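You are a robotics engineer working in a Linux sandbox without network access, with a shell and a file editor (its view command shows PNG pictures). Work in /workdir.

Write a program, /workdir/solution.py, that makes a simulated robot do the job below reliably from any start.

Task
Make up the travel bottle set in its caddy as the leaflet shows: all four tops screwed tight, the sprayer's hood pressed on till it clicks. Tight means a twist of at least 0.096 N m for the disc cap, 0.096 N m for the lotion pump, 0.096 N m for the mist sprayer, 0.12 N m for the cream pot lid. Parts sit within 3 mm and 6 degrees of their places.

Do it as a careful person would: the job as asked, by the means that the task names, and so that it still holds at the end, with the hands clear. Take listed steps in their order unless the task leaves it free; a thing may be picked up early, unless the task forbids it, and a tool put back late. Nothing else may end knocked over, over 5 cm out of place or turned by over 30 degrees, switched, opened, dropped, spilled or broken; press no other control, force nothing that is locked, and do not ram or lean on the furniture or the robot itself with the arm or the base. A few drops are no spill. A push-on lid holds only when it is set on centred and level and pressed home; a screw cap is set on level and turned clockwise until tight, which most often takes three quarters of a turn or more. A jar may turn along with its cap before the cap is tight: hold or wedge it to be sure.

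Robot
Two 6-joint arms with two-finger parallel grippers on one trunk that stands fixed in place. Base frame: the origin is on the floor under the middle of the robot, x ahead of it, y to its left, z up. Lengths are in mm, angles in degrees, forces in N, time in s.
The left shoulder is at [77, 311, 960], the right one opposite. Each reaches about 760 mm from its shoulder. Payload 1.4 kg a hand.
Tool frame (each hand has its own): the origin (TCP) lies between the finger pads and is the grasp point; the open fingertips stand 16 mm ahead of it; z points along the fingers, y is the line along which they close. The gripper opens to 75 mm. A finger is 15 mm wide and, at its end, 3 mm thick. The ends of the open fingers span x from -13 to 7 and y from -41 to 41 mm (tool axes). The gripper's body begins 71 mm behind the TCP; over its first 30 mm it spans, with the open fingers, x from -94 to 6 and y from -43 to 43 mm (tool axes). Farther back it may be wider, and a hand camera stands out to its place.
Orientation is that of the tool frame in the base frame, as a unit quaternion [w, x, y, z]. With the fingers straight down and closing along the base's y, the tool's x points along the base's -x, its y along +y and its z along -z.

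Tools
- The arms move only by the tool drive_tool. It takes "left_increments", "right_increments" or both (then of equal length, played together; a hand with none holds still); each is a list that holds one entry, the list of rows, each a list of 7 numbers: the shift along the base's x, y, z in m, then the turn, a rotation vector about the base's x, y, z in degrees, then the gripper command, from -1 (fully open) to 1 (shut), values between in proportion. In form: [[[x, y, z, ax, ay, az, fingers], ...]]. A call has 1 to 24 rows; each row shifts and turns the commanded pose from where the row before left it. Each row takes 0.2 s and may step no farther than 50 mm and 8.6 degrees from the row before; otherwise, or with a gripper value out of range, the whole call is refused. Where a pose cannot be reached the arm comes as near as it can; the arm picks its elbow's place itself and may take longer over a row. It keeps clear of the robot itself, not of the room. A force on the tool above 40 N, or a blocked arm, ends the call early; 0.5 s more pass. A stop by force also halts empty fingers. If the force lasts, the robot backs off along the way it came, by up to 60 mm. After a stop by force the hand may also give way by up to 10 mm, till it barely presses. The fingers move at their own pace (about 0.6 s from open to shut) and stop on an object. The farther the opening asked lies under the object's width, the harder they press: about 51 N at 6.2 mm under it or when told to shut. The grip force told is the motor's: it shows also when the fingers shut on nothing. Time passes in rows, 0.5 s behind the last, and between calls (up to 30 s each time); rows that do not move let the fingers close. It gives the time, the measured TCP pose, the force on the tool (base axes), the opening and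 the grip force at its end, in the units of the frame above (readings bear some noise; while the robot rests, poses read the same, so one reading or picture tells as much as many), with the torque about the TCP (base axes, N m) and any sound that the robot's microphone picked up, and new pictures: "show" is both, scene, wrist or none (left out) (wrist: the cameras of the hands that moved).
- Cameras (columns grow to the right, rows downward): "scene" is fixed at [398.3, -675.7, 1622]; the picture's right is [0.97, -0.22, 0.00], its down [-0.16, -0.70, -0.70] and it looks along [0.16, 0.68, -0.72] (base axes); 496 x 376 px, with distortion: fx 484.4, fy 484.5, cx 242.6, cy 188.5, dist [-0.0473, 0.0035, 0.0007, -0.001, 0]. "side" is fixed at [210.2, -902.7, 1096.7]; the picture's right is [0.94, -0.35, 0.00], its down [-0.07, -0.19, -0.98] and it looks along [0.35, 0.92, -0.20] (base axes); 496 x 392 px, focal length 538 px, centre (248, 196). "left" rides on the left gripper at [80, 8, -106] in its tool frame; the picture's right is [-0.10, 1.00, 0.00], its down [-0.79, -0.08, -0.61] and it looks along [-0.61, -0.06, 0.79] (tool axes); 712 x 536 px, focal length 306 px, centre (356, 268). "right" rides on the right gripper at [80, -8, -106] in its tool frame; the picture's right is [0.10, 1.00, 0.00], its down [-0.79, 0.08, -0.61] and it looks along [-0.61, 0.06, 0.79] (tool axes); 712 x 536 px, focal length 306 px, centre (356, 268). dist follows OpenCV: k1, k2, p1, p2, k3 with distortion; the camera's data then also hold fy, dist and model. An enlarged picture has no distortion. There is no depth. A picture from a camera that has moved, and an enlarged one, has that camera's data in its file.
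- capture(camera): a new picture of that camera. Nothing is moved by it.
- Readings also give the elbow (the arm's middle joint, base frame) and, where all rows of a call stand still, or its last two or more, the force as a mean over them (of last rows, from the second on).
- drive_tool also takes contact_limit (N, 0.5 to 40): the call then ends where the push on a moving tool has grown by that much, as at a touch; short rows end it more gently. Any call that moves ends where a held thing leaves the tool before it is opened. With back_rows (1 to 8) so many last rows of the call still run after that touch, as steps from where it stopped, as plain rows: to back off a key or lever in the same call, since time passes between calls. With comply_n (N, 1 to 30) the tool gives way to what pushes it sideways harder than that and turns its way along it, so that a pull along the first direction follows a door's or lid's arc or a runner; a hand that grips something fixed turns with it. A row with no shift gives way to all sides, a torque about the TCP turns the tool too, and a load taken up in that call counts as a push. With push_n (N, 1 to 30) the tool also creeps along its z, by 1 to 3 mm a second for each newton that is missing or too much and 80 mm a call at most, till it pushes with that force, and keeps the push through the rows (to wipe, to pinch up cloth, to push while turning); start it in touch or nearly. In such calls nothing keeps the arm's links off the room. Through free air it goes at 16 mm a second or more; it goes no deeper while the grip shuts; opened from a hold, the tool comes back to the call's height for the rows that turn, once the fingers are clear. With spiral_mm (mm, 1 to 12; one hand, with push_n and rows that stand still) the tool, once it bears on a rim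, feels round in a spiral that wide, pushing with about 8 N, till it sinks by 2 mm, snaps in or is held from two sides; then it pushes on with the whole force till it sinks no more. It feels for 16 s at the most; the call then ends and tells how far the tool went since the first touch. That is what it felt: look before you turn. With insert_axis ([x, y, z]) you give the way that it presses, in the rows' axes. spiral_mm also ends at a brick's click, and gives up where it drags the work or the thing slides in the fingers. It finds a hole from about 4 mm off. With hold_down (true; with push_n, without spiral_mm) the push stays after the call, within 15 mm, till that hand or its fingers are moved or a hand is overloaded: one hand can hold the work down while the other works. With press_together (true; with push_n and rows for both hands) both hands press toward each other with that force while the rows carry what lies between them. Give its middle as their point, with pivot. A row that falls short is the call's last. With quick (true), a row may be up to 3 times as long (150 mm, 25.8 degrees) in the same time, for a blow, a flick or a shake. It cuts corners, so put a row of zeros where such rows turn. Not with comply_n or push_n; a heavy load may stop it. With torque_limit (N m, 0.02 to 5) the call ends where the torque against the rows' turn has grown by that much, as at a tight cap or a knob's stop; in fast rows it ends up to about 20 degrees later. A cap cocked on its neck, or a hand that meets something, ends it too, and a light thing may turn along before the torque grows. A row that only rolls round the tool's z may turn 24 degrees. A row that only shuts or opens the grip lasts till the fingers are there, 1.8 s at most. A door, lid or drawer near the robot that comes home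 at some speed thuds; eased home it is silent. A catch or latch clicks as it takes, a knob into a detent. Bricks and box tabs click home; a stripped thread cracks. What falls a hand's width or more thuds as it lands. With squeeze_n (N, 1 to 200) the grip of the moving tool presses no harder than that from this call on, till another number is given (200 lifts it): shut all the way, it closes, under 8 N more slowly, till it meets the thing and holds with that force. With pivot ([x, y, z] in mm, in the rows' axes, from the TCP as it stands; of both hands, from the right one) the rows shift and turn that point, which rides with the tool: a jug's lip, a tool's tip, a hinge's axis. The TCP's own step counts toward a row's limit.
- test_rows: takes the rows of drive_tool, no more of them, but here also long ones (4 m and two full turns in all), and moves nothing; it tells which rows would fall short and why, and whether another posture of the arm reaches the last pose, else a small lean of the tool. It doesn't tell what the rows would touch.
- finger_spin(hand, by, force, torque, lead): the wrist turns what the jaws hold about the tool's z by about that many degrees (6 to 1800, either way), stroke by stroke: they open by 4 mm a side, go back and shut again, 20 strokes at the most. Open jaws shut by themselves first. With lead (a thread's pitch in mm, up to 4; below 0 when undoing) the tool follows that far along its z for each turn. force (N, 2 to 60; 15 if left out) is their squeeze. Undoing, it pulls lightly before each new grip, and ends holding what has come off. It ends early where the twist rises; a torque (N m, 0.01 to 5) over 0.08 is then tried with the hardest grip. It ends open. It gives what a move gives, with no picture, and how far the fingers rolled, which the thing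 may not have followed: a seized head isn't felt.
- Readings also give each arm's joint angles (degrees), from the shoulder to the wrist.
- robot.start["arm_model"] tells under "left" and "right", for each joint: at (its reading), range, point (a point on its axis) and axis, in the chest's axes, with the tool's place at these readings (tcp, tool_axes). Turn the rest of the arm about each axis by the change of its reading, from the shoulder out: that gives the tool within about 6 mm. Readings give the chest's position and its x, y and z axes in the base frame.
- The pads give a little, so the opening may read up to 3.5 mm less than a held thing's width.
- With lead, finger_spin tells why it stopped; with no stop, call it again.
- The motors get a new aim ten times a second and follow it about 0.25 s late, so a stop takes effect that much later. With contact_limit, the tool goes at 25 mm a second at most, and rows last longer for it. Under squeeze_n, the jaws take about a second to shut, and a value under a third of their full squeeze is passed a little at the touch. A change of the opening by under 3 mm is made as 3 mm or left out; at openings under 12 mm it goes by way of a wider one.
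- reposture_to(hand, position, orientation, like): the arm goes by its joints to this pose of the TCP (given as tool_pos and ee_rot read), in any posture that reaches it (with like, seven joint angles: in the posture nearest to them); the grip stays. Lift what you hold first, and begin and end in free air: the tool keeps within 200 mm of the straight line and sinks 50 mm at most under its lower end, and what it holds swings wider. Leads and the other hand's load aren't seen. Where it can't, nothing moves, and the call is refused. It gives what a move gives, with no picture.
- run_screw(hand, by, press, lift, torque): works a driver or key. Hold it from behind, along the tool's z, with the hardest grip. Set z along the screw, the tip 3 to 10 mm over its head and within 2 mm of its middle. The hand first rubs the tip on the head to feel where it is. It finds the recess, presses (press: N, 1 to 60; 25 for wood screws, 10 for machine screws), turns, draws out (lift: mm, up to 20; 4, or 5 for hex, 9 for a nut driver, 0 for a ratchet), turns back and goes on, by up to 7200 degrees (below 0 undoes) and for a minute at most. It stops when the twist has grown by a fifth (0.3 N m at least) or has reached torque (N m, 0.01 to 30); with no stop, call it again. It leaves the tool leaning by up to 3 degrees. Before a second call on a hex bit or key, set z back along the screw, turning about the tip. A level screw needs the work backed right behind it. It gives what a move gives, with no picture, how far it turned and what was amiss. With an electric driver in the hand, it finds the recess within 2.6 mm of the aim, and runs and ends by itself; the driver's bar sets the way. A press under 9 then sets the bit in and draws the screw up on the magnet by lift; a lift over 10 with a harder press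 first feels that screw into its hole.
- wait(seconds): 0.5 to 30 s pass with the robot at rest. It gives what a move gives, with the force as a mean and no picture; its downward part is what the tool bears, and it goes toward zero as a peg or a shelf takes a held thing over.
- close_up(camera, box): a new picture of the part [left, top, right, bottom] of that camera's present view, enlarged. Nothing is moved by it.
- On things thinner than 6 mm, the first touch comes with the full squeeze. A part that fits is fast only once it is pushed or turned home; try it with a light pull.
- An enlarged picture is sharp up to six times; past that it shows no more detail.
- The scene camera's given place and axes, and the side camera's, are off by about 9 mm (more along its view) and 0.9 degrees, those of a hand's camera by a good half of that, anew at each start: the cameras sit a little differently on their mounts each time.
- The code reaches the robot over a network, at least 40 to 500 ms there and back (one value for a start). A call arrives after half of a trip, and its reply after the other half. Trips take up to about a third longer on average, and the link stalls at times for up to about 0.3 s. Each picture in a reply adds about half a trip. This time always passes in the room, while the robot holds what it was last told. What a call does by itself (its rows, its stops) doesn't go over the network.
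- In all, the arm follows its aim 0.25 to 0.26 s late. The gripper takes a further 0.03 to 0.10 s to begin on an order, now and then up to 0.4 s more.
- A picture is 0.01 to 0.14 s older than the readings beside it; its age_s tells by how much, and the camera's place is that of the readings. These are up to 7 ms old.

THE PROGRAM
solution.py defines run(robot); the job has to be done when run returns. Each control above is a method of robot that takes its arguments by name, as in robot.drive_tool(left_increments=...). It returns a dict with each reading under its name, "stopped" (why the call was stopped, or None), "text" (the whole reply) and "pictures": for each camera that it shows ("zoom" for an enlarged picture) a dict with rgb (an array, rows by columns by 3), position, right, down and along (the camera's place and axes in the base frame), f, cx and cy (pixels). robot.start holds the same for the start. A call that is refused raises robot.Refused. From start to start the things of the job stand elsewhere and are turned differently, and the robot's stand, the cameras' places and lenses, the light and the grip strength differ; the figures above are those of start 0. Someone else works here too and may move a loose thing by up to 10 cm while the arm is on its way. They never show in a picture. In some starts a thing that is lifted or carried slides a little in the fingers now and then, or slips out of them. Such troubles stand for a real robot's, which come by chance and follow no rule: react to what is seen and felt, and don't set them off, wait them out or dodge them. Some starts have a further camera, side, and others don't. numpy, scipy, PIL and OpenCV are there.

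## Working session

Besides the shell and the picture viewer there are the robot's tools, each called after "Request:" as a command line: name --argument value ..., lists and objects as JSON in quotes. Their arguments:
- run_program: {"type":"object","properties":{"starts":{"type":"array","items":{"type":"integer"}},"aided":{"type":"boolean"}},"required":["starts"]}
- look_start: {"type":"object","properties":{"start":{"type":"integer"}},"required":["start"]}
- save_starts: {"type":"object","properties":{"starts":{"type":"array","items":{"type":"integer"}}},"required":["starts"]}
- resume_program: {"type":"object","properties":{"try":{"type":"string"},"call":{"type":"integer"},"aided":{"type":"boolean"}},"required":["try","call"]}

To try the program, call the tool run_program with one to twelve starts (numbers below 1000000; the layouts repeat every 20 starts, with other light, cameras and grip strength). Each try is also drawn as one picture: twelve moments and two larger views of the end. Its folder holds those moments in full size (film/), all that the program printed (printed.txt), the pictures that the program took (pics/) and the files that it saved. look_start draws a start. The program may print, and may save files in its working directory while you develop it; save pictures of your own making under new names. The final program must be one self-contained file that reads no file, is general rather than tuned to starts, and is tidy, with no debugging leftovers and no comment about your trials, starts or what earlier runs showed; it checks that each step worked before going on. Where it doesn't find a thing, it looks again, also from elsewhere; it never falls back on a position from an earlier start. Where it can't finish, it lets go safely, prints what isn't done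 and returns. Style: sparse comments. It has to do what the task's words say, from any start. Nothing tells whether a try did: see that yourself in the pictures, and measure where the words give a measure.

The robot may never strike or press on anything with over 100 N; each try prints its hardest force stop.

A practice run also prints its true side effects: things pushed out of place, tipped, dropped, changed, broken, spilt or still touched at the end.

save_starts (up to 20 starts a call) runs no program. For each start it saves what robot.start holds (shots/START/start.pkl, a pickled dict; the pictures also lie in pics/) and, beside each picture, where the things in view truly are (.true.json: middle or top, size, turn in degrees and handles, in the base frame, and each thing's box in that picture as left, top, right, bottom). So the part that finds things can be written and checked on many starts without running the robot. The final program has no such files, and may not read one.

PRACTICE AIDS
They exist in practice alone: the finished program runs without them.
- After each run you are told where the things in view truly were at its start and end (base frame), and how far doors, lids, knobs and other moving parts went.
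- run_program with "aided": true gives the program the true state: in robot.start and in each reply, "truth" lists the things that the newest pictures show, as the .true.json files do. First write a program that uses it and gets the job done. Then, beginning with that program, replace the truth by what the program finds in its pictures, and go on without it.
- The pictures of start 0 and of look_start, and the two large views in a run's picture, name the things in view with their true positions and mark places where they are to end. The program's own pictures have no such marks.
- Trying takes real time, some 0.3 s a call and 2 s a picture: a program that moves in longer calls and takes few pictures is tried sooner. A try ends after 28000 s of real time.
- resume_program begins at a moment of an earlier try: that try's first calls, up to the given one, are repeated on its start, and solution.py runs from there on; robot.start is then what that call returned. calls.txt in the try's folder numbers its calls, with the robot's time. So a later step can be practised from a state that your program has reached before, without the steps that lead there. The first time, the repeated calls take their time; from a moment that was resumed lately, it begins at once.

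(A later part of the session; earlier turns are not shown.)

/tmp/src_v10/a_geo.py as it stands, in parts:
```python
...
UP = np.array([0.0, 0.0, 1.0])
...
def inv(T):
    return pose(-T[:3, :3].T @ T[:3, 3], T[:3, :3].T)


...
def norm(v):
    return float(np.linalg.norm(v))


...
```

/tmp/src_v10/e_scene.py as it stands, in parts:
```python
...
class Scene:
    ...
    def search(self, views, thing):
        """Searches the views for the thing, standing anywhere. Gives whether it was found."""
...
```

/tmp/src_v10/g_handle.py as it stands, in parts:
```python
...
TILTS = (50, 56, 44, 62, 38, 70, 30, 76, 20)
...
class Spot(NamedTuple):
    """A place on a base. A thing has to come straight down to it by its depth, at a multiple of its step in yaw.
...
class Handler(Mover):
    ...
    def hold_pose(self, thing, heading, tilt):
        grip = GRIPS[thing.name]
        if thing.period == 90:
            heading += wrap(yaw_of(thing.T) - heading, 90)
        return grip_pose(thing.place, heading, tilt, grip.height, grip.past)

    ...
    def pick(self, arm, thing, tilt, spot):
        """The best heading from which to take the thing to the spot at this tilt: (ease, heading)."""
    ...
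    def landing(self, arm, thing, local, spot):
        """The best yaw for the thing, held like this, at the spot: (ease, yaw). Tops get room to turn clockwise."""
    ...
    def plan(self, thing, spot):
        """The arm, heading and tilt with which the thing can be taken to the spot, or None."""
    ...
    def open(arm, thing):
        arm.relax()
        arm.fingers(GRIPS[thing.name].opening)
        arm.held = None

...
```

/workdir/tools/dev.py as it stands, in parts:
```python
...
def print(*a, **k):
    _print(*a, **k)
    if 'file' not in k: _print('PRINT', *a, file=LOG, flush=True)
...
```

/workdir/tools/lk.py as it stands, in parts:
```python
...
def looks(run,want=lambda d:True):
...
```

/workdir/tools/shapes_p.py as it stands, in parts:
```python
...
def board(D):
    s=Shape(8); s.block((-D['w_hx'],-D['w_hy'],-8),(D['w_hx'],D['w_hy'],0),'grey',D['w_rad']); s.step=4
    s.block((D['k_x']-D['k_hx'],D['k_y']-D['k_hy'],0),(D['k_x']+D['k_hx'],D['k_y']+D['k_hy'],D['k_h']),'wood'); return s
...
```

Request:
run_program --starts '[88,89,90,91,92,93,94,95,96,97]' --aided true

```text
start 88: the program ran to its end; ended at 1762 s after 1013 calls; force stops 0; side effects: none; picture: runs/031_start88/film.png
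truly, at the start (base frame, mm): green refill bottle middle [500.0, 235.0, 792.0], turned -90.0 degrees; orange refill bottle middle [500.0, 160.0, 792.0], turned -90.0 degrees; blue refill bottle middle [500.0, 85.0, 792.0], turned -90.0 degrees; pink cream pot middle [500.0, 5.0, 773.0], turned -90.0 degrees; disc cap middle [490.0, -75.0, 760.0], turned -90.0 degrees; lotion pump middle [656.0, -110.0, 803.0], turned -90.0 degrees; mist sprayer middle [660.0, -185.0, 802.0], turned -90.0 degrees; sprayer hood middle [555.0, -185.0, 761.0], turned 180.0 degrees; cream pot lid middle [480.0, -160.0, 756.0], turned -90.0 degrees; grey work board middle [575.0, 25.0, 777.0], turned -90.0 degrees; bottle caddy middle [655.0, 110.0, 765.0], turned -90.0 degrees
truly, at the end (base frame, mm): green refill bottle middle [654.0, 209.0, 798.0], turned -95.0 degrees; orange refill bottle middle [651.0, 145.0, 798.0], turned -95.0 degrees; blue refill bottle middle [647.0, 82.0, 798.0], turned -93.0 degrees; pink cream pot middle [644.0, 16.0, 779.0], turned -95.0 degrees; disc cap middle [654.0, 209.0, 843.0], turned -57.0 degrees; lotion pump middle [648.0, 146.0, 820.0], turned -94.0 degrees; mist sprayer middle [647.0, 82.0, 819.0], turned -53.0 degrees; sprayer hood middle [647.0, 82.0, 861.0], turned -168.0 degrees; cream pot lid middle [644.0, 16.0, 803.0], turned -45.0 degrees; hair towel middle [576.0, 576.0, 763.0], its own corners [[556.0, 567.0, 745.0], [682.0, 479.0, 748.0], [667.0, 660.0, 745.0], [465.0, 712.0, 745.0]], 33% lying open; bottle caddy middle [649.0, 113.0, 765.0], turned -93.0 degrees
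The set is made up.

start 89: the program ran to its end; ended at 2013 s after 1036 calls; force stops 0; side effects: none; picture: runs/031_start89/film.png
truly, at the start (base frame, mm): green refill bottle middle [500.0, 235.0, 792.0], turned -90.0 degrees; orange refill bottle middle [500.0, 160.0, 792.0], turned -90.0 degrees; blue refill bottle middle [500.0, 85.0, 792.0], turned -90.0 degrees; pink cream pot middle [500.0, 5.0, 773.0], turned -90.0 degrees; disc cap middle [490.0, -75.0, 760.0], turned -90.0 degrees; lotion pump middle [656.0, -110.0, 803.0], turned -90.0 degrees; mist sprayer middle [660.0, -185.0, 802.0], turned -90.0 degrees; sprayer hood middle [555.0, -185.0, 761.0], turned 180.0 degrees; cream pot lid middle [480.0, -160.0, 756.0], turned -90.0 degrees; grey work board middle [575.0, 25.0, 777.0], turned -90.0 degrees; bottle caddy middle [655.0, 110.0, 765.0], turned -90.0 degrees
truly, at the end (base frame, mm): green refill bottle middle [657.0, 209.0, 798.0], turned -91.0 degrees; orange refill bottle middle [656.0, 144.0, 798.0], turned -93.0 degrees; blue refill bottle middle [654.0, 80.0, 798.0], turned -91.0 degrees; pink cream pot middle [654.0, 14.0, 779.0], turned -93.0 degrees; disc cap middle [657.0, 209.0, 843.0], turned -43.0 degrees; lotion pump middle [652.0, 145.0, 820.0], turned -93.0 degrees; mist sprayer middle [654.0, 80.0, 819.0], turned -39.0 degrees; sprayer hood middle [654.0, 80.0, 861.0], turned -174.0 degrees; cream pot lid middle [654.0, 14.0, 803.0], turned -88.0 degrees; hair towel middle [576.0, 576.0, 763.0], its own corners [[556.0, 567.0, 745.0], [682.0, 479.0, 748.0], [667.0, 660.0, 745.0], [465.0, 712.0, 745.0]], 33% lying open; bottle caddy middle [655.0, 112.0, 765.0], turned -91.0 degrees
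The set is made up.

start 90: the program ran to its end; ended at 2016 s after 1019 calls; force stops 0; side effects: none; picture: runs/031_start90/film.png
truly, at the start (base frame, mm): green refill bottle middle [500.0, 235.0, 792.0], turned -90.0 degrees; orange refill bottle middle [500.0, 160.0, 792.0], turned -90.0 degrees; blue refill bottle middle [500.0, 85.0, 792.0], turned -90.0 degrees; pink cream pot middle [500.0, 5.0, 773.0], turned -90.0 degrees; disc cap middle [490.0, -75.0, 760.0], turned -90.0 degrees; lotion pump middle [656.0, -110.0, 803.0], turned -90.0 degrees; mist sprayer middle [660.0, -185.0, 802.0], turned -90.0 degrees; sprayer hood middle [555.0, -185.0, 761.0], turned 180.0 degrees; cream pot lid middle [480.0, -160.0, 756.0], turned -90.0 degrees; grey work board middle [575.0, 25.0, 777.0], turned -90.0 degrees; bottle caddy middle [655.0, 110.0, 765.0], turned -90.0 degrees
truly, at the end (base frame, mm): green refill bottle middle [654.0, 210.0, 798.0], turned -93.0 degrees; orange refill bottle middle [652.0, 145.0, 798.0], turned -95.0 degrees; blue refill bottle middle [650.0, 80.0, 798.0], turned -93.0 degrees; pink cream pot middle [646.0, 15.0, 779.0], turned -94.0 degrees; disc cap middle [654.0, 210.0, 843.0], turned -55.0 degrees; lotion pump middle [648.0, 145.0, 820.0], turned -94.0 degrees; mist sprayer middle [650.0, 80.0, 819.0], turned -33.0 degrees; sprayer hood middle [650.0, 80.0, 861.0], turned -176.0 degrees; cream pot lid middle [646.0, 15.0, 803.0], turned -84.0 degrees; hair towel middle [576.0, 576.0, 763.0], its own corners [[556.0, 567.0, 745.0], [682.0, 479.0, 748.0], [667.0, 660.0, 745.0], [465.0, 712.0, 745.0]], 33% lying open; bottle caddy middle [651.0, 113.0, 765.0], turned -92.0 degrees
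The set is made up.

start 91: the program ran to its end; ended at 1725 s after 1043 calls; force stops 0; side effects: none; picture: runs/031_start91/film.png
truly, at the start (base frame, mm): green refill bottle middle [500.0, 235.0, 792.0], turned -90.0 degrees; orange refill bottle middle [500.0, 160.0, 792.0], turned -90.0 degrees; blue refill bottle middle [500.0, 85.0, 792.0], turned -90.0 degrees; pink cream pot middle [500.0, 5.0, 773.0], turned -90.0 degrees; disc cap middle [490.0, -75.0, 760.0], turned -90.0 degrees; lotion pump middle [656.0, -110.0, 803.0], turned -90.0 degrees; mist sprayer middle [660.0, -185.0, 802.0], turned -90.0 degrees; sprayer hood middle [555.0, -185.0, 761.0], turned 180.0 degrees; cream pot lid middle [480.0, -160.0, 756.0], turned -90.0 degrees; grey work board middle [575.0, 25.0, 777.0], turned -90.0 degrees; bottle caddy middle [655.0, 110.0, 765.0], turned -90.0 degrees
truly, at the end (base frame, mm): green refill bottle middle [655.0, 208.0, 798.0], turned -92.0 degrees; orange refill bottle middle [654.0, 143.0, 798.0], turned -93.0 degrees; blue refill bottle middle [651.0, 79.0, 798.0], turned -92.0 degrees; pink cream pot middle [649.0, 13.0, 779.0], turned -94.0 degrees; disc cap middle [655.0, 208.0, 843.0], turned -56.0 degrees; lotion pump middle [651.0, 144.0, 820.0], turned -93.0 degrees; mist sprayer middle [651.0, 79.0, 819.0], turned -33.0 degrees; sprayer hood middle [651.0, 79.0, 861.0], turned 175.0 degrees; cream pot lid middle [649.0, 13.0, 803.0], turned -62.0 degrees; hair towel middle [576.0, 576.0, 763.0], its own corners [[556.0, 567.0, 745.0], [682.0, 479.0, 748.0], [667.0, 660.0, 745.0], [465.0, 712.0, 745.0]], 33% lying open; bottle caddy middle [653.0, 111.0, 765.0], turned -92.0 degrees
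The set is made up.

start 92: the program ran to its end; ended at 1673 s after 1024 calls; force stops 0; side effects: none; picture: runs/031_start92/film.png
truly, at the start (base frame, mm): green refill bottle middle [500.0, 235.0, 792.0], turned -90.0 degrees; orange refill bottle middle [500.0, 160.0, 792.0], turned -90.0 degrees; blue refill bottle middle [500.0, 85.0, 792.0], turned -90.0 degrees; pink cream pot middle [500.0, 5.0, 773.0], turned -90.0 degrees; disc cap middle [490.0, -75.0, 760.0], turned -90.0 degrees; lotion pump middle [656.0, -110.0, 803.0], turned -90.0 degrees; mist sprayer middle [660.0, -185.0, 802.0], turned -90.0 degrees; sprayer hood middle [555.0, -185.0, 761.0], turned 180.0 degrees; cream pot lid middle [480.0, -160.0, 756.0], turned -90.0 degrees; grey work board middle [575.0, 25.0, 777.0], turned -90.0 degrees; bottle caddy middle [655.0, 110.0, 765.0], turned -90.0 degrees
truly, at the end (base frame, mm): green refill bottle middle [652.0, 209.0, 798.0], turned -93.0 degrees; orange refill bottle middle [648.0, 145.0, 798.0], turned -95.0 degrees; blue refill bottle middle [646.0, 81.0, 798.0], turned -94.0 degrees; pink cream pot middle [642.0, 15.0, 779.0], turned -95.0 degrees; disc cap middle [652.0, 209.0, 843.0], turned -55.0 degrees; lotion pump middle [645.0, 145.0, 820.0], turned -95.0 degrees; mist sprayer middle [646.0, 81.0, 819.0], turned -46.0 degrees; sprayer hood middle [646.0, 81.0, 861.0], turned -172.0 degrees; cream pot lid middle [642.0, 15.0, 803.0], turned -42.0 degrees; hair towel middle [576.0, 576.0, 763.0], its own corners [[556.0, 567.0, 745.0], [682.0, 479.0, 748.0], [667.0, 660.0, 745.0], [465.0, 712.0, 745.0]], 33% lying open; bottle caddy middle [647.0, 113.0, 765.0], turned -93.0 degrees
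The set is made up.

start 93: the program ran to its end; ended at 1968 s after 1123 calls; force stops 0; side effects: none; picture: runs/031_start93/film.png
truly, at the start (base frame, mm): green refill bottle middle [500.0, 235.0, 792.0], turned -90.0 degrees; orange refill bottle middle [500.0, 160.0, 792.0], turned -90.0 degrees; blue refill bottle middle [500.0, 85.0, 792.0], turned -90.0 degrees; pink cream pot middle [500.0, 5.0, 773.0], turned -90.0 degrees; disc cap middle [490.0, -75.0, 760.0], turned -90.0 degrees; lotion pump middle [656.0, -110.0, 803.0], turned -90.0 degrees; mist sprayer middle [660.0, -185.0, 802.0], turned -90.0 degrees; sprayer hood middle [555.0, -185.0, 761.0], turned 180.0 degrees; cream pot lid middle [480.0, -160.0, 756.0], turned -90.0 degrees; grey work board middle [575.0, 25.0, 777.0], turned -90.0 degrees; bottle caddy middle [655.0, 110.0, 765.0], turned -90.0 degrees
truly, at the end (base frame, mm): green refill bottle middle [654.0, 209.0, 798.0], turned -91.0 degrees; orange refill bottle middle [653.0, 145.0, 798.0], turned -94.0 degrees; blue refill bottle middle [650.0, 81.0, 798.0], turned -91.0 degrees; pink cream pot middle [649.0, 15.0, 779.0], turned -93.0 degrees; disc cap middle [654.0, 209.0, 843.0], turned -48.0 degrees; lotion pump middle [649.0, 145.0, 820.0], turned -93.0 degrees; mist sprayer middle [650.0, 81.0, 819.0], turned -44.0 degrees; sprayer hood middle [650.0, 81.0, 861.0], turned -119.0 degrees; cream pot lid middle [649.0, 15.0, 803.0], turned -88.0 degrees; hair towel middle [576.0, 576.0, 763.0], its own corners [[556.0, 567.0, 745.0], [682.0, 479.0, 748.0], [667.0, 660.0, 745.0], [465.0, 712.0, 745.0]], 33% lying open; bottle caddy middle [652.0, 113.0, 765.0], turned -92.0 degrees
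The set is made up.

start 94: the program ran to its end; ended at 1839 s after 1028 calls; force stops 0; side effects: none; picture: runs/031_start94/film.png
truly, at the start (base frame, mm): green refill bottle middle [500.0, 235.0, 792.0], turned -90.0 degrees; orange refill bottle middle [500.0, 160.0, 792.0], turned -90.0 degrees; blue refill bottle middle [500.0, 85.0, 792.0], turned -90.0 degrees; pink cream pot middle [500.0, 5.0, 773.0], turned -90.0 degrees; disc cap middle [490.0, -75.0, 760.0], turned -90.0 degrees; lotion pump middle [656.0, -110.0, 803.0], turned -90.0 degrees; mist sprayer middle [660.0, -185.0, 802.0], turned -90.0 degrees; sprayer hood middle [555.0, -185.0, 761.0], turned 180.0 degrees; cream pot lid middle [480.0, -160.0, 756.0], turned -90.0 degrees; grey work board middle [575.0, 25.0, 777.0], turned -90.0 degrees; bottle caddy middle [655.0, 110.0, 765.0], turned -90.0 degrees
truly, at the end (base frame, mm): green refill bottle middle [652.0, 210.0, 798.0], turned -91.0 degrees; orange refill bottle middle [650.0, 146.0, 798.0], turned -94.0 degrees; blue refill bottle middle [648.0, 83.0, 798.0], turned -92.0 degrees; pink cream pot middle [644.0, 16.0, 779.0], turned -94.0 degrees; disc cap middle [652.0, 210.0, 843.0], turned -47.0 degrees; lotion pump middle [646.0, 146.0, 820.0], turned -93.0 degrees; mist sprayer middle [648.0, 83.0, 819.0], turned -59.0 degrees; sprayer hood middle [648.0, 83.0, 861.0], turned -113.0 degrees; cream pot lid middle [644.0, 16.0, 803.0], turned -90.0 degrees; hair towel middle [576.0, 576.0, 763.0], its own corners [[556.0, 567.0, 745.0], [682.0, 479.0, 748.0], [667.0, 660.0, 745.0], [465.0, 712.0, 745.0]], 33% lying open; bottle caddy middle [648.0, 114.0, 765.0], turned -92.0 degrees
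The set is made up.

start 95: the program ran to its end; ended at 1757 s after 1063 calls; force stops 0; side effects: none; picture: runs/031_start95/film.png
truly, at the start (base frame, mm): green refill bottle middle [500.0, 235.0, 792.0], turned -90.0 degrees; orange refill bottle middle [500.0, 160.0, 792.0], turned -90.0 degrees; blue refill bottle middle [500.0, 85.0, 792.0], turned -90.0 degrees; pink cream pot middle [500.0, 5.0, 773.0], turned -90.0 degrees; disc cap middle [490.0, -75.0, 760.0], turned -90.0 degrees; lotion pump middle [656.0, -110.0, 803.0], turned -90.0 degrees; mist sprayer middle [660.0, -185.0, 802.0], turned -90.0 degrees; sprayer hood middle [555.0, -185.0, 761.0], turned 180.0 degrees; cream pot lid middle [480.0, -160.0, 756.0], turned -90.0 degrees; hair towel middle [576.0, 576.0, 763.0], its own corners [[556.0, 567.0, 745.0], [682.0, 479.0, 748.0], [667.0, 660.0, 745.0], [465.0, 712.0, 745.0]], 33% lying open
truly, at the end (base frame, mm): green refill bottle middle [657.0, 208.0, 798.0], turned -92.0 degrees; orange refill bottle middle [655.0, 144.0, 798.0], turned -93.0 degrees; blue refill bottle middle [653.0, 79.0, 798.0], turned -92.0 degrees; pink cream pot middle [650.0, 13.0, 779.0], turned -94.0 degrees; disc cap middle [657.0, 208.0, 843.0], turned -60.0 degrees; lotion pump middle [652.0, 144.0, 820.0], turned -94.0 degrees; mist sprayer middle [653.0, 79.0, 819.0], turned -35.0 degrees; sprayer hood middle [653.0, 79.0, 861.0], turned -178.0 degrees; cream pot lid middle [650.0, 13.0, 803.0], turned -59.0 degrees; hair towel middle [576.0, 576.0, 763.0], its own corners [[556.0, 567.0, 745.0], [682.0, 479.0, 748.0], [667.0, 660.0, 745.0], [465.0, 712.0, 745.0]], 33% lying open; bottle caddy middle [654.0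, 111.0, 765.0], turned -92.0 degrees
The set is made up.

start 96: the program ran to its end; ended at 1943 s after 1151 calls; force stops 0; side effects: none; picture: runs/031_start96/film.png
truly, at the start (base frame, mm): green refill bottle middle [500.0, 235.0, 792.0], turned -90.0 degrees; orange refill bottle middle [500.0, 160.0, 792.0], turned -90.0 degrees; blue refill bottle middle [500.0, 85.0, 792.0], turned -90.0 degrees; pink cream pot middle [500.0, 5.0, 773.0], turned -90.0 degrees; disc cap middle [490.0, -75.0, 760.0], turned -90.0 degrees; lotion pump middle [656.0, -110.0, 803.0], turned -90.0 degrees; mist sprayer middle [660.0, -185.0, 802.0], turned -90.0 degrees; sprayer hood middle [555.0, -185.0, 761.0], turned 180.0 degrees; cream pot lid middle [480.0, -160.0, 756.0], turned -90.0 degrees; grey work board middle [575.0, 25.0, 777.0], turned -90.0 degrees; bottle caddy middle [655.0, 110.0, 765.0], turned -90.0 degrees
truly, at the end (base frame, mm): green refill bottle middle [660.0, 208.0, 798.0], turned -90.0 degrees; orange refill bottle middle [659.0, 144.0, 798.0], turned -90.0 degrees; blue refill bottle middle [659.0, 79.0, 798.0], turned -92.0 degrees; pink cream pot middle [658.0, 13.0, 779.0], turned -93.0 degrees; disc cap middle [660.0, 208.0, 843.0], turned -53.0 degrees; lotion pump middle [656.0, 144.0, 820.0], turned -89.0 degrees; mist sprayer middle [659.0, 79.0, 819.0], turned -42.0 degrees; sprayer hood middle [659.0, 79.0, 861.0], turned 174.0 degrees; cream pot lid middle [658.0, 13.0, 803.0], turned -94.0 degrees; hair towel middle [576.0, 576.0, 763.0], its own corners [[556.0, 567.0, 745.0], [682.0, 479.0, 748.0], [667.0, 660.0, 745.0], [465.0, 712.0, 745.0]], 33% lying open; bottle caddy middle [659.0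, 111.0, 765.0], turned -90.0 degrees
The set is made up.

start 97: the program ran to its end; ended at 1834 s after 1070 calls; force stops 0; side effects: none; picture: runs/031_start97/film.png
truly, at the start (base frame, mm): green refill bottle middle [500.0, 235.0, 792.0], turned -90.0 degrees; orange refill bottle middle [500.0, 160.0, 792.0], turned -90.0 degrees; blue refill bottle middle [500.0, 85.0, 792.0], turned -90.0 degrees; pink cream pot middle [500.0, 5.0, 773.0], turned -90.0 degrees; disc cap middle [490.0, -75.0, 760.0], turned -90.0 degrees; lotion pump middle [656.0, -110.0, 803.0], turned -90.0 degrees; mist sprayer middle [660.0, -185.0, 802.0], turned -90.0 degrees; sprayer hood middle [555.0, -185.0, 761.0], turned 180.0 degrees; cream pot lid middle [480.0, -160.0, 756.0], turned -90.0 degrees; grey work board middle [575.0, 25.0, 777.0], turned -90.0 degrees; bottle caddy middle [655.0, 110.0, 765.0], turned -90.0 degrees
truly, at the end (base frame, mm): green refill bottle middle [657.0, 207.0, 798.0], turned -94.0 degrees; orange refill bottle middle [654.0, 143.0, 798.0], turned -95.0 degrees; blue refill bottle middle [652.0, 79.0, 798.0], turned -93.0 degrees; pink cream pot middle [649.0, 14.0, 779.0], turned -93.0 degrees; disc cap middle [657.0, 207.0, 843.0], turned -60.0 degrees; lotion pump middle [651.0, 143.0, 820.0], turned -94.0 degrees; mist sprayer middle [652.0, 79.0, 819.0], turned -27.0 degrees; sprayer hood middle [652.0, 79.0, 861.0], turned -176.0 degrees; cream pot lid middle [649.0, 14.0, 803.0], turned -91.0 degrees; hair towel middle [576.0, 576.0, 763.0], its own corners [[556.0, 567.0, 745.0], [682.0, 479.0, 748.0], [667.0, 660.0, 745.0], [465.0, 712.0, 745.0]], 33% lying open
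The set is made up.
```

```bash
cd /workdir; cat > tools/near.py <<'E'
import sys,re,glob,collections,numpy as np
np.set_printoptions(precision=2,suppress=True,linewidth=200)
runs=[d for p in sys.argv[1:] for d in sorted(glob.glob('/workdir/runs/%s_start*'%p))]
V=collections.defaultdict(list); C=collections.Counter()
for d in runs:
    n=d.split('/')[-1]; L=open(d+'/log.txt').read().replace('np.float64','').replace('np.int64','').split('\n'); tries=collections.Counter(); last=None
    for l in L:
        w=l.split()
        if not w: continue
        if w[0]=='fingers': V['fingers match'].append((float(w[3]),n))
        if w[0]=='board': V['board score'].append((float(re.findall(r'[\d.]+',l)[-1]),n))
        if w[0]=='search' and float(w[2])>0.4: V['search '+w[1]].append((float(w[2]),n))
        if w[0]=='search' and float(w[2])<=0.4: C['search miss '+w[1]]+=1
        if w[0]=='landed': tries[w[1]]+=1; V['landed '+w[1]].append((float(w[2]),n))
        if w[0]=='press': tries['press']+=1
        if w[0]=='touch': V['touch'].append((float(w[1]),n))
        if w[0]=='poor': C['poor '+n]+=1
        if w[0]=='TROUBLE': C[l.split('] ')[-1][:60]]+=1
        if w[0]=='closed': tries['closed '+w[1]]+=1; V['closed err'].append((np.linalg.norm(list(map(float,re.findall(r'-?\d+\.\d*',l.split('[')[1])[:3]))),n)); V['width '+w[1]].append((float(w[2]),n))
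        if w[0]=='TIGHT': V['stops'].append((int(w[2]),n)); V['height '+w[1]].append((float(w[5]),n)); V['total '+w[1]].append((float(w[3]),n))
        if w[0]=='PLAN': tries['plan '+w[1]]+=1
        if w[0]=='review':
            for name,c,s,e,k in re.findall(r'(\w+) (-?[\d.]+)/([\d.]+) ([\d.]+)/(\d+)',l): V['review edge '+name].append((float(e),n))
        if w[0][0]=='#' and 'look' in l: V['look all'].append((float(re.search(r'all ([\d.]+)',l)[1]),n))
    for k,v in tries.items(): V['n '+k].append((v,n))
for k in sorted(V):
    a=sorted(V[k]); print('%-22s n=%-5d'%(k,len(a)),'low',*['%.2f'%v for v,_ in a[:3]],a[0][1],'| med %.2f |'%a[len(a)//2][0],'high',*['%.2f'%v for v,_ in a[-3:]],a[-1][1])
print(dict(C))
E
python tools/near.py 025 026 027 031
```

```text
board score            n=40    low 0.47 0.52 0.53 025_start58 | med 0.69 | high 0.77 0.79 0.80 026_start53
closed err             n=1898  low 0.10 0.14 0.14 031_start92 | med 1.35 | high 10.21 10.49 11.09 026_start51
fingers match          n=160   low 0.99 0.99 0.99 025_start42 | med 1.00 | high 1.00 1.00 1.00 031_start97
height disc            n=40    low 76.50 76.60 76.60 027_start62 | med 77.10 | high 77.30 77.30 77.40 026_start57
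height lid             n=40    low 40.30 40.30 40.40 025_start45 | med 40.60 | high 40.70 40.70 40.70 031_start96
height pump            n=40    low 76.70 76.70 76.80 027_start61 | med 76.90 | high 77.10 77.10 77.30 027_start60
height sprayer         n=40    low 76.60 76.60 76.60 025_start45 | med 76.70 | high 76.80 76.80 76.90 025_start46
landed blue            n=40    low -1.40 -1.20 -1.20 027_start66 | med 0.30 | high 1.50 1.90 6.60 031_start89
landed disc            n=41    low -0.50 -0.10 -0.10 026_start54 | med 0.70 | high 1.70 1.80 7.50 027_start65
landed green           n=40    low -1.90 -0.60 -0.50 025_start46 | med 0.70 | high 1.70 1.80 4.20 026_start52
landed hood            n=68    low -0.90 -0.80 -0.50 025_start40 | med 0.60 | high 1.40 1.50 2.00 025_start58
landed lid             n=44    low -1.50 -1.10 -0.70 025_start46 | med 0.10 | high 1.40 1.50 1.50 031_start96
landed orange          n=41    low -1.10 -0.90 -0.80 027_start61 | med 0.30 | high 1.30 2.70 28.40 031_start93
landed pot             n=40    low -1.30 -0.90 -0.80 026_start53 | med 0.10 | high 1.40 1.50 4.40 026_start51
landed pump            n=40    low -0.50 -0.00 0.10 025_start46 | med 0.60 | high 1.20 1.50 1.50 025_start47
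landed sprayer         n=40    low -1.10 -0.90 -0.80 025_start40 | med 0.00 | high 0.60 0.80 0.90 025_start46
look all               n=5556  low 0.61 0.64 0.64 025_start48 | med 0.88 | high 0.97 0.97 0.97 031_start97
n blue                 n=40    low 1.00 1.00 1.00 025_start40 | med 1.00 | high 1.00 1.00 1.00 031_start97
n closed blue          n=40    low 1.00 1.00 1.00 025_start40 | med 1.00 | high 1.00 1.00 1.00 031_start97
n closed disc          n=40    low 7.00 7.00 7.00 025_start40 | med 8.00 | high 9.00 9.00 10.00 026_start50
n closed green         n=40    low 1.00 1.00 1.00 025_start40 | med 1.00 | high 1.00 1.00 1.00 031_start97
n closed hood          n=40    low 1.00 1.00 1.00 025_start40 | med 2.00 | high 2.00 3.00 4.00 026_start51
n closed lid           n=40    low 9.00 9.00 10.00 025_start45 | med 11.00 | high 14.00 16.00 16.00 031_start96
n closed orange        n=40    low 1.00 1.00 1.00 025_start40 | med 1.00 | high 1.00 1.00 1.00 031_start97
n closed pot           n=40    low 1.00 1.00 1.00 025_start40 | med 1.00 | high 1.00 1.00 2.00 025_start48
n closed pump          n=40    low 8.00 8.00 9.00 027_start61 | med 10.00 | high 21.00 22.00 32.00 026_start56
n closed sprayer       n=40    low 9.00 9.00 9.00 025_start40 | med 11.00 | high 12.00 13.00 13.00 031_start96
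n disc                 n=40    low 1.00 1.00 1.00 025_start40 | med 1.00 | high 1.00 1.00 2.00 027_start65
n green                n=40    low 1.00 1.00 1.00 025_start40 | med 1.00 | high 1.00 1.00 1.00 031_start97
n hood                 n=40    low 1.00 1.00 1.00 025_start40 | med 2.00 | high 2.00 2.00 2.00 031_start97
n lid                  n=40    low 1.00 1.00 1.00 025_start40 | med 1.00 | high 1.00 1.00 5.00 031_start96
n orange               n=40    low 1.00 1.00 1.00 025_start40 | med 1.00 | high 1.00 1.00 2.00 031_start93
n plan blue            n=40    low 1.00 1.00 1.00 025_start40 | med 1.00 | high 1.00 1.00 1.00 031_start97
n plan disc            n=40    low 1.00 1.00 1.00 025_start41 | med 1.00 | high 2.00 2.00 2.00 027_start64
n plan green           n=40    low 1.00 1.00 1.00 025_start40 | med 1.00 | high 1.00 1.00 1.00 031_start97
n plan hood            n=40    low 1.00 1.00 1.00 025_start40 | med 2.00 | high 3.00 3.00 3.00 031_start96
n plan lid             n=40    low 1.00 1.00 1.00 025_start40 | med 1.00 | high 1.00 2.00 5.00 031_start96
n plan orange          n=40    low 1.00 1.00 1.00 025_start40 | med 1.00 | high 1.00 1.00 1.00 031_start97
n plan pot             n=40    low 1.00 1.00 1.00 025_start40 | med 1.00 | high 2.00 2.00 2.00 031_start91
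n plan pump            n=40    low 1.00 1.00 1.00 025_start40 | med 1.00 | high 1.00 1.00 1.00 031_start97
n plan sprayer         n=40    low 1.00 1.00 1.00 025_start40 | med 1.00 | high 1.00 1.00 1.00 031_start97
n pot                  n=40    low 1.00 1.00 1.00 025_start40 | med 1.00 | high 1.00 1.00 1.00 031_start97
n press                n=40    low 1.00 1.00 1.00 025_start40 | med 1.00 | high 1.00 1.00 1.00 031_start97
n pump                 n=40    low 1.00 1.00 1.00 025_start40 | med 1.00 | high 1.00 1.00 1.00 031_start97
n sprayer              n=40    low 1.00 1.00 1.00 025_start40 | med 1.00 | high 1.00 1.00 1.00 031_start97
review edge block      n=228   low 0.89 0.89 0.90 026_start55 | med 0.95 | high 0.99 0.99 0.99 027_start62
review edge blue       n=228   low 0.84 0.84 0.84 026_start53 | med 0.92 | high 0.97 0.97 0.97 031_start91
review edge caddy      n=228   low 0.71 0.72 0.72 027_start60 | med 0.79 | high 0.86 0.87 0.88 026_start50
review edge disc       n=228   low 0.00 0.00 0.02 025_start40 | med 0.95 | high 0.98 0.98 0.99 025_start58
review edge green      n=228   low 0.82 0.83 0.84 031_start94 | med 0.91 | high 0.99 0.99 0.99 026_start56
review edge hood       n=228   low 0.03 0.03 0.04 027_start62 | med 0.78 | high 0.92 0.93 0.93 031_start88
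review edge lid        n=228   low 0.00 0.81 0.81 025_start45 | med 0.90 | high 0.95 0.95 0.95 031_start91
review edge orange     n=228   low 0.83 0.83 0.83 025_start43 | med 0.92 | high 0.97 0.98 0.98 025_start58
review edge pot        n=227   low 0.06 0.09 0.13 027_start60 | med 0.85 | high 0.93 0.96 0.97 026_start56
review edge pump       n=228   low 0.84 0.84 0.84 027_start60 | med 0.90 | high 0.94 0.94 0.96 025_start58
review edge sprayer    n=228   low 0.82 0.85 0.86 027_start60 | med 0.92 | high 0.97 0.98 0.98 026_start56
search block           n=40    low 1.72 1.81 1.84 027_start62 | med 1.92 | high 1.99 1.99 1.99 031_start88
search blue            n=40    low 1.74 1.86 1.87 027_start62 | med 1.96 | high 2.04 2.05 2.08 026_start56
search caddy           n=40    low 2.40 2.43 2.47 031_start93 | med 2.69 | high 2.79 2.81 2.88 026_start50
search disc            n=43    low 1.76 1.86 1.87 025_start42 | med 2.00 | high 3.95 4.61 4.87 025_start40
search green           n=40    low 1.55 1.58 1.60 031_start93 | med 1.69 | high 1.76 1.77 1.79 031_start92
search hood            n=44    low 2.52 2.55 2.56 026_start51 | med 2.64 | high 4.99 5.50 5.60 031_start96
search lid             n=41    low 2.04 2.11 2.24 031_start93 | med 2.59 | high 2.91 2.92 5.22 025_start45
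search orange          n=40    low 1.53 1.54 1.55 025_start41 | med 1.59 | high 1.66 1.66 1.68 027_start62
search pot             n=44    low 1.57 1.60 1.61 025_start41 | med 1.67 | high 3.71 3.73 4.03 027_start60
search pump            n=40    low 1.04 1.09 1.25 027_start62 | med 1.59 | high 1.67 1.68 1.69 027_start67
search sprayer         n=40    low 0.89 1.02 1.06 027_start60 | med 1.15 | high 1.29 1.35 1.36 031_start88
stops                  n=160   low 1.00 1.00 1.00 025_start40 | med 1.00 | high 1.00 1.00 1.00 031_start97
total disc             n=40    low 607.50 613.50 618.00 027_start60 | med 634.50 | high 647.00 650.00 651.50 026_start50
total lid              n=40    low 675.00 679.50 681.00 031_start88 | med 714.00 | high 741.50 743.00 744.50 027_start64
total pump             n=40    low 300.50 660.00 660.00 026_start51 | med 708.00 | high 835.00 837.00 1124.50 026_start56
total sprayer          n=40    low 663.00 672.00 673.50 027_start67 | med 688.50 | high 712.50 713.00 717.50 026_start50
touch                  n=40    low -0.10 0.10 0.20 027_start65 | med 0.90 | high 1.50 1.50 2.50 027_start66
width blue             n=40    low 33.10 33.20 33.20 025_start41 | med 33.30 | high 33.50 33.50 33.70 031_start92
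width disc             n=318   low 24.40 24.40 24.40 025_start40 | med 24.80 | high 25.40 25.40 25.50 026_start54
width green            n=40    low 33.10 33.10 33.20 025_start41 | med 33.30 | high 33.50 33.50 33.50 031_start97
width hood             n=72    low 25.00 25.10 25.10 031_start94 | med 25.30 | high 25.50 25.50 25.50 031_start96
width lid              n=460   low 40.60 40.60 40.70 026_start49 | med 41.20 | high 41.80 41.80 41.80 031_start94
width orange           n=40    low 33.10 33.10 33.20 025_start41 | med 33.30 | high 33.50 33.50 33.50 031_start97
width pot              n=41    low 41.00 41.10 41.10 025_start58 | med 41.20 | high 41.50 41.50 41.50 031_start91
width pump             n=462   low 22.70 23.30 23.90 026_start51 | med 24.80 | high 25.20 25.20 25.30 026_start52
width sprayer          n=425   low 24.40 24.40 24.40 025_start44 | med 24.80 | high 25.50 25.50 25.50 031_start96
{'the disc is not where it was': 3, 'the pot is not where it was': 3, 'the lid is not where it was': 1, 'the left arm was stopped: stopped in row 4 (left hand): the ': 1, 'poor 025_start48': 2, 'the fingers did not close on the pump': 2, 'poor 026_start53': 3, 'the hood is not where it was': 4}
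```

```bash
cd /workdir; sed 's/np.float64//g; s/np.int64//g' runs/031_start96/log.txt | awk '/STATE hood call/{f=1} f' | grep -E "PLAN|landed|taken|SLID|closed|SWING|STATE" | head -32 | cut -c1-150; echo; grep -B16 -A6 "landed orange 28" runs/031_start93/log.txt | cut -c1-170; echo; grep -B9 -A8 "landed blue 6.6" runs/031_start89/log.txt | cut -c1-170
```

```text
STATE hood call 836
PLAN lid left ((-8), 50) pot [ 0.   0.  46.8]
      closed lid 41.0 [ 1.06 -0.64  2.98 -0.05 -0.24 -0.17]
      taken lid [-0.86  0.16  1.08  0.06 -0.57 -0.  ]
   landed lid 1.4 0
PLAN lid left ((0), 50) pot [ 0.   0.  46.8]
      closed lid 41.2 [ 0.77 -0.62  0.84 -0.02 -0.32 -0.02]
      taken lid [-0.38 -0.05  1.04 -0.03 -0.26 -0.  ]
   landed lid 1.2 0
PLAN lid left ((0), 50) pot [ 0.   0.  46.8]
      closed lid 41.2 [ 0.64 -0.48  0.5  -0.04  0.12 -0.11]
      taken lid [-0.3  -0.04  0.53  0.03 -0.13 -0.  ]
   landed lid 1.5 0
PLAN lid left ((0), 50) pot [ 0.   0.  46.8]
      closed lid 41.2 [ 0.3   0.86 -0.51  0.45  0.14 -0.03]
      taken lid [-1.08 -0.06  0.16 -0.14  0.08 -0.  ]
   landed lid 1.5 0
PLAN lid left ((0), 50) pot [ 0.   0.  46.8]
      closed lid 41.0 [ 1.73  0.44  0.96  0.07 -0.28 -0.13]
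      taken lid [ 0.01 -0.09  0.27 -0.   -0.05 -0.01]
   landed lid 0.9 0
STATE lid_on call 957
SWING right 62 -8 60
      closed lid 41.2 [0.62 0.58 0.11 0.55 0.1  0.17]
      closed lid 41.2 [ 0.19 -0.15  0.13 -0.14  0.18 -0.04]
      closed lid 41.2 [ 0.36  0.11 -1.65  0.05 -0.05  0.22]
      closed lid 41.2 [0.2  0.13 0.   0.21 0.14 0.21]
      closed lid 41.2 [ 0.64  0.89 -1.11  0.22 -0.2   0.28]
      closed lid 41.4 [-0.19 -0.01 -0.14  0.18 -0.23  0.27]
      closed lid 41.4 [0.29 0.13 0.63 0.18 0.17 0.21]
      closed lid 41.4 [ 0.85 -0.46  1.22  0.05  0.18  0.19]
      closed lid 41.4 [ 0.08  0.46  0.94  0.29 -0.07  0.19]

      closed orange 33.3 [ 0.88  0.58  0.89  0.08 -0.19  0.34]
#82 t=197 look left innov [-0.05 -0.29 -0.46  0.08  0.08 -0.01] all 0.77 board:1.00/43 orange:0.86/148[-0.4 -0.3  0.   0.1  0.4  0. ] 1.1s
      orange est-true [ 0.7 -0.8 -0.7] lean 0.6/0 yaw 0/-89.0 [760.0, 849.0]
      hold orange 0.7 0 match 0.86 -> 0.85 0 [ 0.43 -0.06  0.59 -0.03  0.08  0.06]
      hold orange 6 0 match 0.86 -> 0.83 -0.15 [ 0.75 -0.03  1.01 -0.1  -1.42  0.34]
      taken orange [ 0.43 -0.06  0.59 -0.03  0.08  0.06]
#84 t=203 look left innov [-0.13 -0.29  0.69 -0.02 -0.01 -0.03] all 0.85 board:1.00/22 caddy:0.86/403[-0.6  0.3 -0.  -0.   0.   0.5] orange:0.82/148[-0.  -0.3  0.7 -0.  -
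      caddy est-true [ 0.  -0.1 -0.1] lean 0.0/0 yaw -0/-90.0 [748.0, 782.0]
      orange est-true [-0.2 -0.1 -0.2] lean 0.3/1 yaw -1/-91.0 [794.0, 884.0]
#87 t=206 look left innov [-0.14  0.02 -0.88  0.02 -0.01 -0.01] all 0.80 board:0.95/21 caddy:0.80/473[ 0.2 -0.3  0.   0.   0.   0.1] orange:0.83/148[-0.3 -0.  -0.9 -0.   
      caddy est-true [ 0.2 -0.4 -0.1] lean 0.0/0 yaw -0/-90.0 [748.0, 782.0]
      orange est-true [ 0.3 -0.6  0.3] lean 0.3/0 yaw -0/-90.0 [785.0, 874.0]
      sink 28.3 aim 26.9 [ 1.42  0.01  0.   -0.15 -0.53 -0.07] 0
      sink 27.9 aim 22.9 [ 1.99 -0.49  0.   -0.15 -0.94 -0.05] 0
      sink 28.1 aim 27.9 [-0.09 -0.03  0.   -0.06 -0.03  0.1 ] 2
      sink 26.4 aim 28.1 [-0.11 -0.02  0.   -0.01 -0.03 -0.  ] 3.5
   landed orange 28.4 0
#96 t=218 look left innov [-0.09 -0.25 -0.03 -0.05  0.01 -0.02] all 0.85 board:1.00/21 caddy:0.86/410[-0.2  0.2 -0.   0.   0.  -0. ] orange:0.45/148[ 0.  -0.2  0.  -0.  -
      caddy est-true [-0.  -0.2 -0.1] lean 0.0/0 yaw -0/-90.0 [748.0, 782.0]
      orange est-true [0.2 0.2 2.9] lean 0.3/4 yaw -0/-90.0 [791.0, 882.0]
      hold orange 0.7 0 match 0.45 -> 0.64 0 [-0.15 -0.01 -2.64  0.06 -0.61 -0.02]
      hold orange 6 0 match 0.45 -> 0.94 0.02 [ 0.05  0.03 -2.57 -0.13 -4.57  0.11]
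SLID orange [ 0.05  0.03 -2.57 -0.13 -4.57  0.1 ]

      sink 26.6 aim 23.0 [ 0.75  0.12  0.   -0.07 -0.34  0.07] 0
      sink 19.7 aim 19.0 [-0.09 -0.34  0.    0.07 -0.09  0.04] 0
      sink 14.7 aim 15.0 [-0.3  -0.06  0.    0.13  0.02  0.09] 0
      sink 12.2 aim 11.0 [-0.08 -0.4   0.    0.04 -0.09 -0.07] 0
      sink 7.2 aim 7.0 [ 0.35 -0.22  0.    0.05 -0.1  -0.11] 0
      sink 6.0 aim 3.0 [ 0.38 -0.04  0.   -0.01 -0.24  0.02] 0
      sink 5.8 aim -1.0 [ 0.52 -0.07  0.   -0.02 -0.24  0.06] 0
      sink 5.4 aim 5.8 [-0.15  0.22  0.    0.08  0.06  0.1 ] 2
      sink 4.7 aim 5.4 [-0.6  -0.05  0.   -0.1  -0.1  -0.01] 3.5
   landed blue 6.6 0
#138 t=298 look left innov [ 0.06  0.25  0.36 -0.02 -0.   -0.01] all 0.89 board:1.00/16 caddy:0.88/575[ 0.4 -0.3 -0.   0.   0.   0.1] blue:0.47/129[-0.   0.3  0.4  0.   0
      caddy est-true [-0.6  0.3 -0.1] lean 0.0/0 yaw 0/-90.0 [748.0, 782.0]
      blue est-true [-0.3  0.6  5.5] lean 0.3/1 yaw 0/-90.0 [754.0, 843.0]
      hold blue 0.7 0 match 0.47 -> 0.94 0 [-0.16 -0.02 -5.92  0.01 -0.96  0.01]
      hold blue 6 0 match 0.47 -> 0.95 0.02 [ 0.18  0.   -5.87  0.09 -1.55  0.09]
SLID blue [ 0.18  0.   -5.87  0.09 -1.55  0.09]
   seen 0.3
#142 t=306 look left innov [-0.1  -0.16 -0.1   0.04  0.   -0.03] all 0.91 board:1.00/26 caddy:0.92/643[ 0.3  0.2 -0.   0.   0.   0. ] blue:0.94/182[ 0.5  0.1 -0.   0.  -0
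```

```bash
cd /workdir; cat > /tmp/p1.py <<'E'
import sys; sys.path.insert(0,'/workdir/tools')
from lk import *
for run in sys.argv[1:]:
  S,arm,named,truth,d,reset=next(looks(run,lambda d:d['named']==['lid'])); lid=S.named['lid']; spot=Spot(S.named['pot'],46.8*UP,4.5)
  out=[]
  for tilt,arm in product(TILTS,S.arms):
    e,h=S.pick(arm,lid,tilt,spot)
    l=S.landing(arm,lid,inv(S.hold_pose(lid,h,tilt))@lid.T,spot)
    if e>=0 or l[0]>=0: out.append('%s%d %.1f/%.1f'%(arm.name[0],tilt,e,l[0]))
  print(run,S.board.place,out,S.plan(lid,spot)[0].name,S.plan(lid,spot)[1:])
E
python /tmp/p1.py 031_start96 026_start56 031_start88 031_start90 031_start91 031_start93 | sed 's/np.int64//g'; grep -h "PLAN lid" runs/02[5-7]*/log.txt runs/031*/log.txt | sed 's/np.int64//g' | awk '{print $3,$5,$6}' | sort | uniq -c
```

```text
031_start96 [575.59  34.42 739.95] ['l50 7.4/0.0', 'r50 7.4/-1.0', 'l56 -1.0/8.0', 'r56 -1.0/8.4', 'l44 7.5/-1.0', 'r44 7.5/-1.0', 'l62 -1.0/8.1', 'r62 -1.0/8.6', 'l38 3.8/-1.0', 'r38 7.6/-1.0', 'l70 -1.0/8.2', 'r70 -1.0/8.7', 'r30 7.6/-1.0', 'r20 7.6/-1.0'] left ((-8), 50)
026_start56 [570.96  23.17 722.07] ['l50 7.4/3.4', 'r50 7.4/-1.0', 'l56 -1.0/8.0', 'r56 1.5/8.5', 'l44 7.5/-1.0', 'r44 7.5/-1.0', 'l62 -1.0/8.1', 'r62 -1.0/8.6', 'l38 4.0/-1.0', 'r38 7.5/-1.0', 'l70 -1.0/8.2', 'r70 -1.0/8.7', 'r30 7.6/-1.0', 'r20 7.6/-1.0'] left ((-8), 50)
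031_start88 [582.23  23.57 766.91] ['l50 7.4/8.0', 'r50 7.4/8.6', 'l56 4.8/8.1', 'r56 -1.0/8.7', 'l44 7.5/2.1', 'r44 7.5/5.1', 'l62 -1.0/8.2', 'r62 -1.0/8.7', 'l38 7.5/-1.0', 'r38 7.5/-1.0', 'l70 -1.0/8.2', 'r30 7.6/-1.0', 'l76 -1.0/2.2', 'r20 7.6/-1.0'] right ((0), 50)
031_start90 [583.16  31.48 752.24] ['l50 7.4/8.0', 'r50 7.4/8.4', 'l56 -1.0/8.1', 'r56 4.9/8.6', 'l44 7.5/-1.0', 'r44 7.5/-1.0', 'l62 -1.0/8.2', 'r62 -1.0/8.7', 'l38 7.6/-1.0', 'r38 7.6/-1.0', 'l70 -1.0/8.3', 'r70 -1.0/8.7', 'r30 7.6/-1.0', 'r20 7.6/-1.0'] left ((-8), 50)
031_start91 [561.38  23.5  749.42] ['l50 7.4/6.7', 'r50 7.4/8.4', 'l56 -1.0/8.0', 'r56 -1.0/8.6', 'l44 7.5/-1.0', 'r44 7.5/-1.0', 'l62 -1.0/8.2', 'r62 -1.0/8.7', 'l38 7.5/-1.0', 'r38 7.5/-1.0', 'l70 -1.0/8.2', 'r70 -1.0/8.7', 'r30 7.6/-1.0', 'r20 7.6/-1.0'] right ((0), 50)
031_start93 [561.53  28.43 728.67] ['l50 7.4/8.0', 'r50 7.4/8.5', 'l56 0.5/8.2', 'r56 -1.0/8.6', 'l44 7.5/6.4', 'r44 7.5/1.0', 'l62 -1.0/8.2', 'r62 -1.0/8.7', 'l38 7.6/-1.0', 'r38 7.6/-1.0', 'l70 -1.0/8.2', 'r70 -1.0/8.7', 'r30 7.6/-1.0', 'l76 -1.0/8.3', 'r20 7.6/-1.0'] left ((0), 50)
     27 left 50) pot
      1 left 56) pot
     17 right 50) pot
```

```bash
cd /workdir && ls && ls src tools && wc -l src/*.py && cat tools/final.sh && diff -r src /tmp/src_v10 && echo same
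```

```text
frames
pics
runs
shots
solution.py
src
start0
tools
src:
a_geo.py
b_models.py
c_vision.py
d_arm.py
e_scene.py
f_motion.py
g_handle.py
h_job.py

tools:
D.pkl
absent.py
base0.py
bench.py
blk.py
boot.py
bt.py
bt2.py
build.sh
cal.py
cal2.py
cmd.py
cols.pkl
cols.py
crop.py
dev.py
dims.pkl
dims.py
dims2.pkl
dims2.py
draw.py
drop.py
dry.py
dump.py
elb.py
errm.py
fik.py
final.sh
fing.pkl
fing0.py
fing1.py
fit0.py
fit6.py
fit6_0.pkl
fit6_1.pkl
fit6_15.pkl
fit6_16.pkl
fit6_2.pkl
fit6_5.pkl
fit6_8.pkl
fit6_9.pkl
full.py
hold.py
hold.sh
jo.py
kin.py
lag.py
lag2.py
lag3.py
lagd.py
lint.py
lk.py
mem.py
mkframes.py
mont.py
mounts.pkl
near.py
offs.py
passive.py
rep.py
shake.py
shapes_p.py
showdims.py
slid.py
sm.sh
st.py
sub.py
t_boot.py
tk.py
x1.py
x10.py
x2.py
x3.py
x4.py
x5.py
x6.py
x7.py
x8.py
x9.py
yaws.py
  235 src/a_geo.py
  162 src/b_models.py
  435 src/c_vision.py
  218 src/d_arm.py
  153 src/e_scene.py
  187 src/f_motion.py
  364 src/g_handle.py
  250 src/h_job.py
 2004 total
#!/bin/bash
# final build: src without the dev calls -> solution.py
cd /workdir; cat src/[a-h]_*.py | grep -vE '^\s*(say|save_state)\(' > solution.py; python tools/lint.py solution.py
same
```

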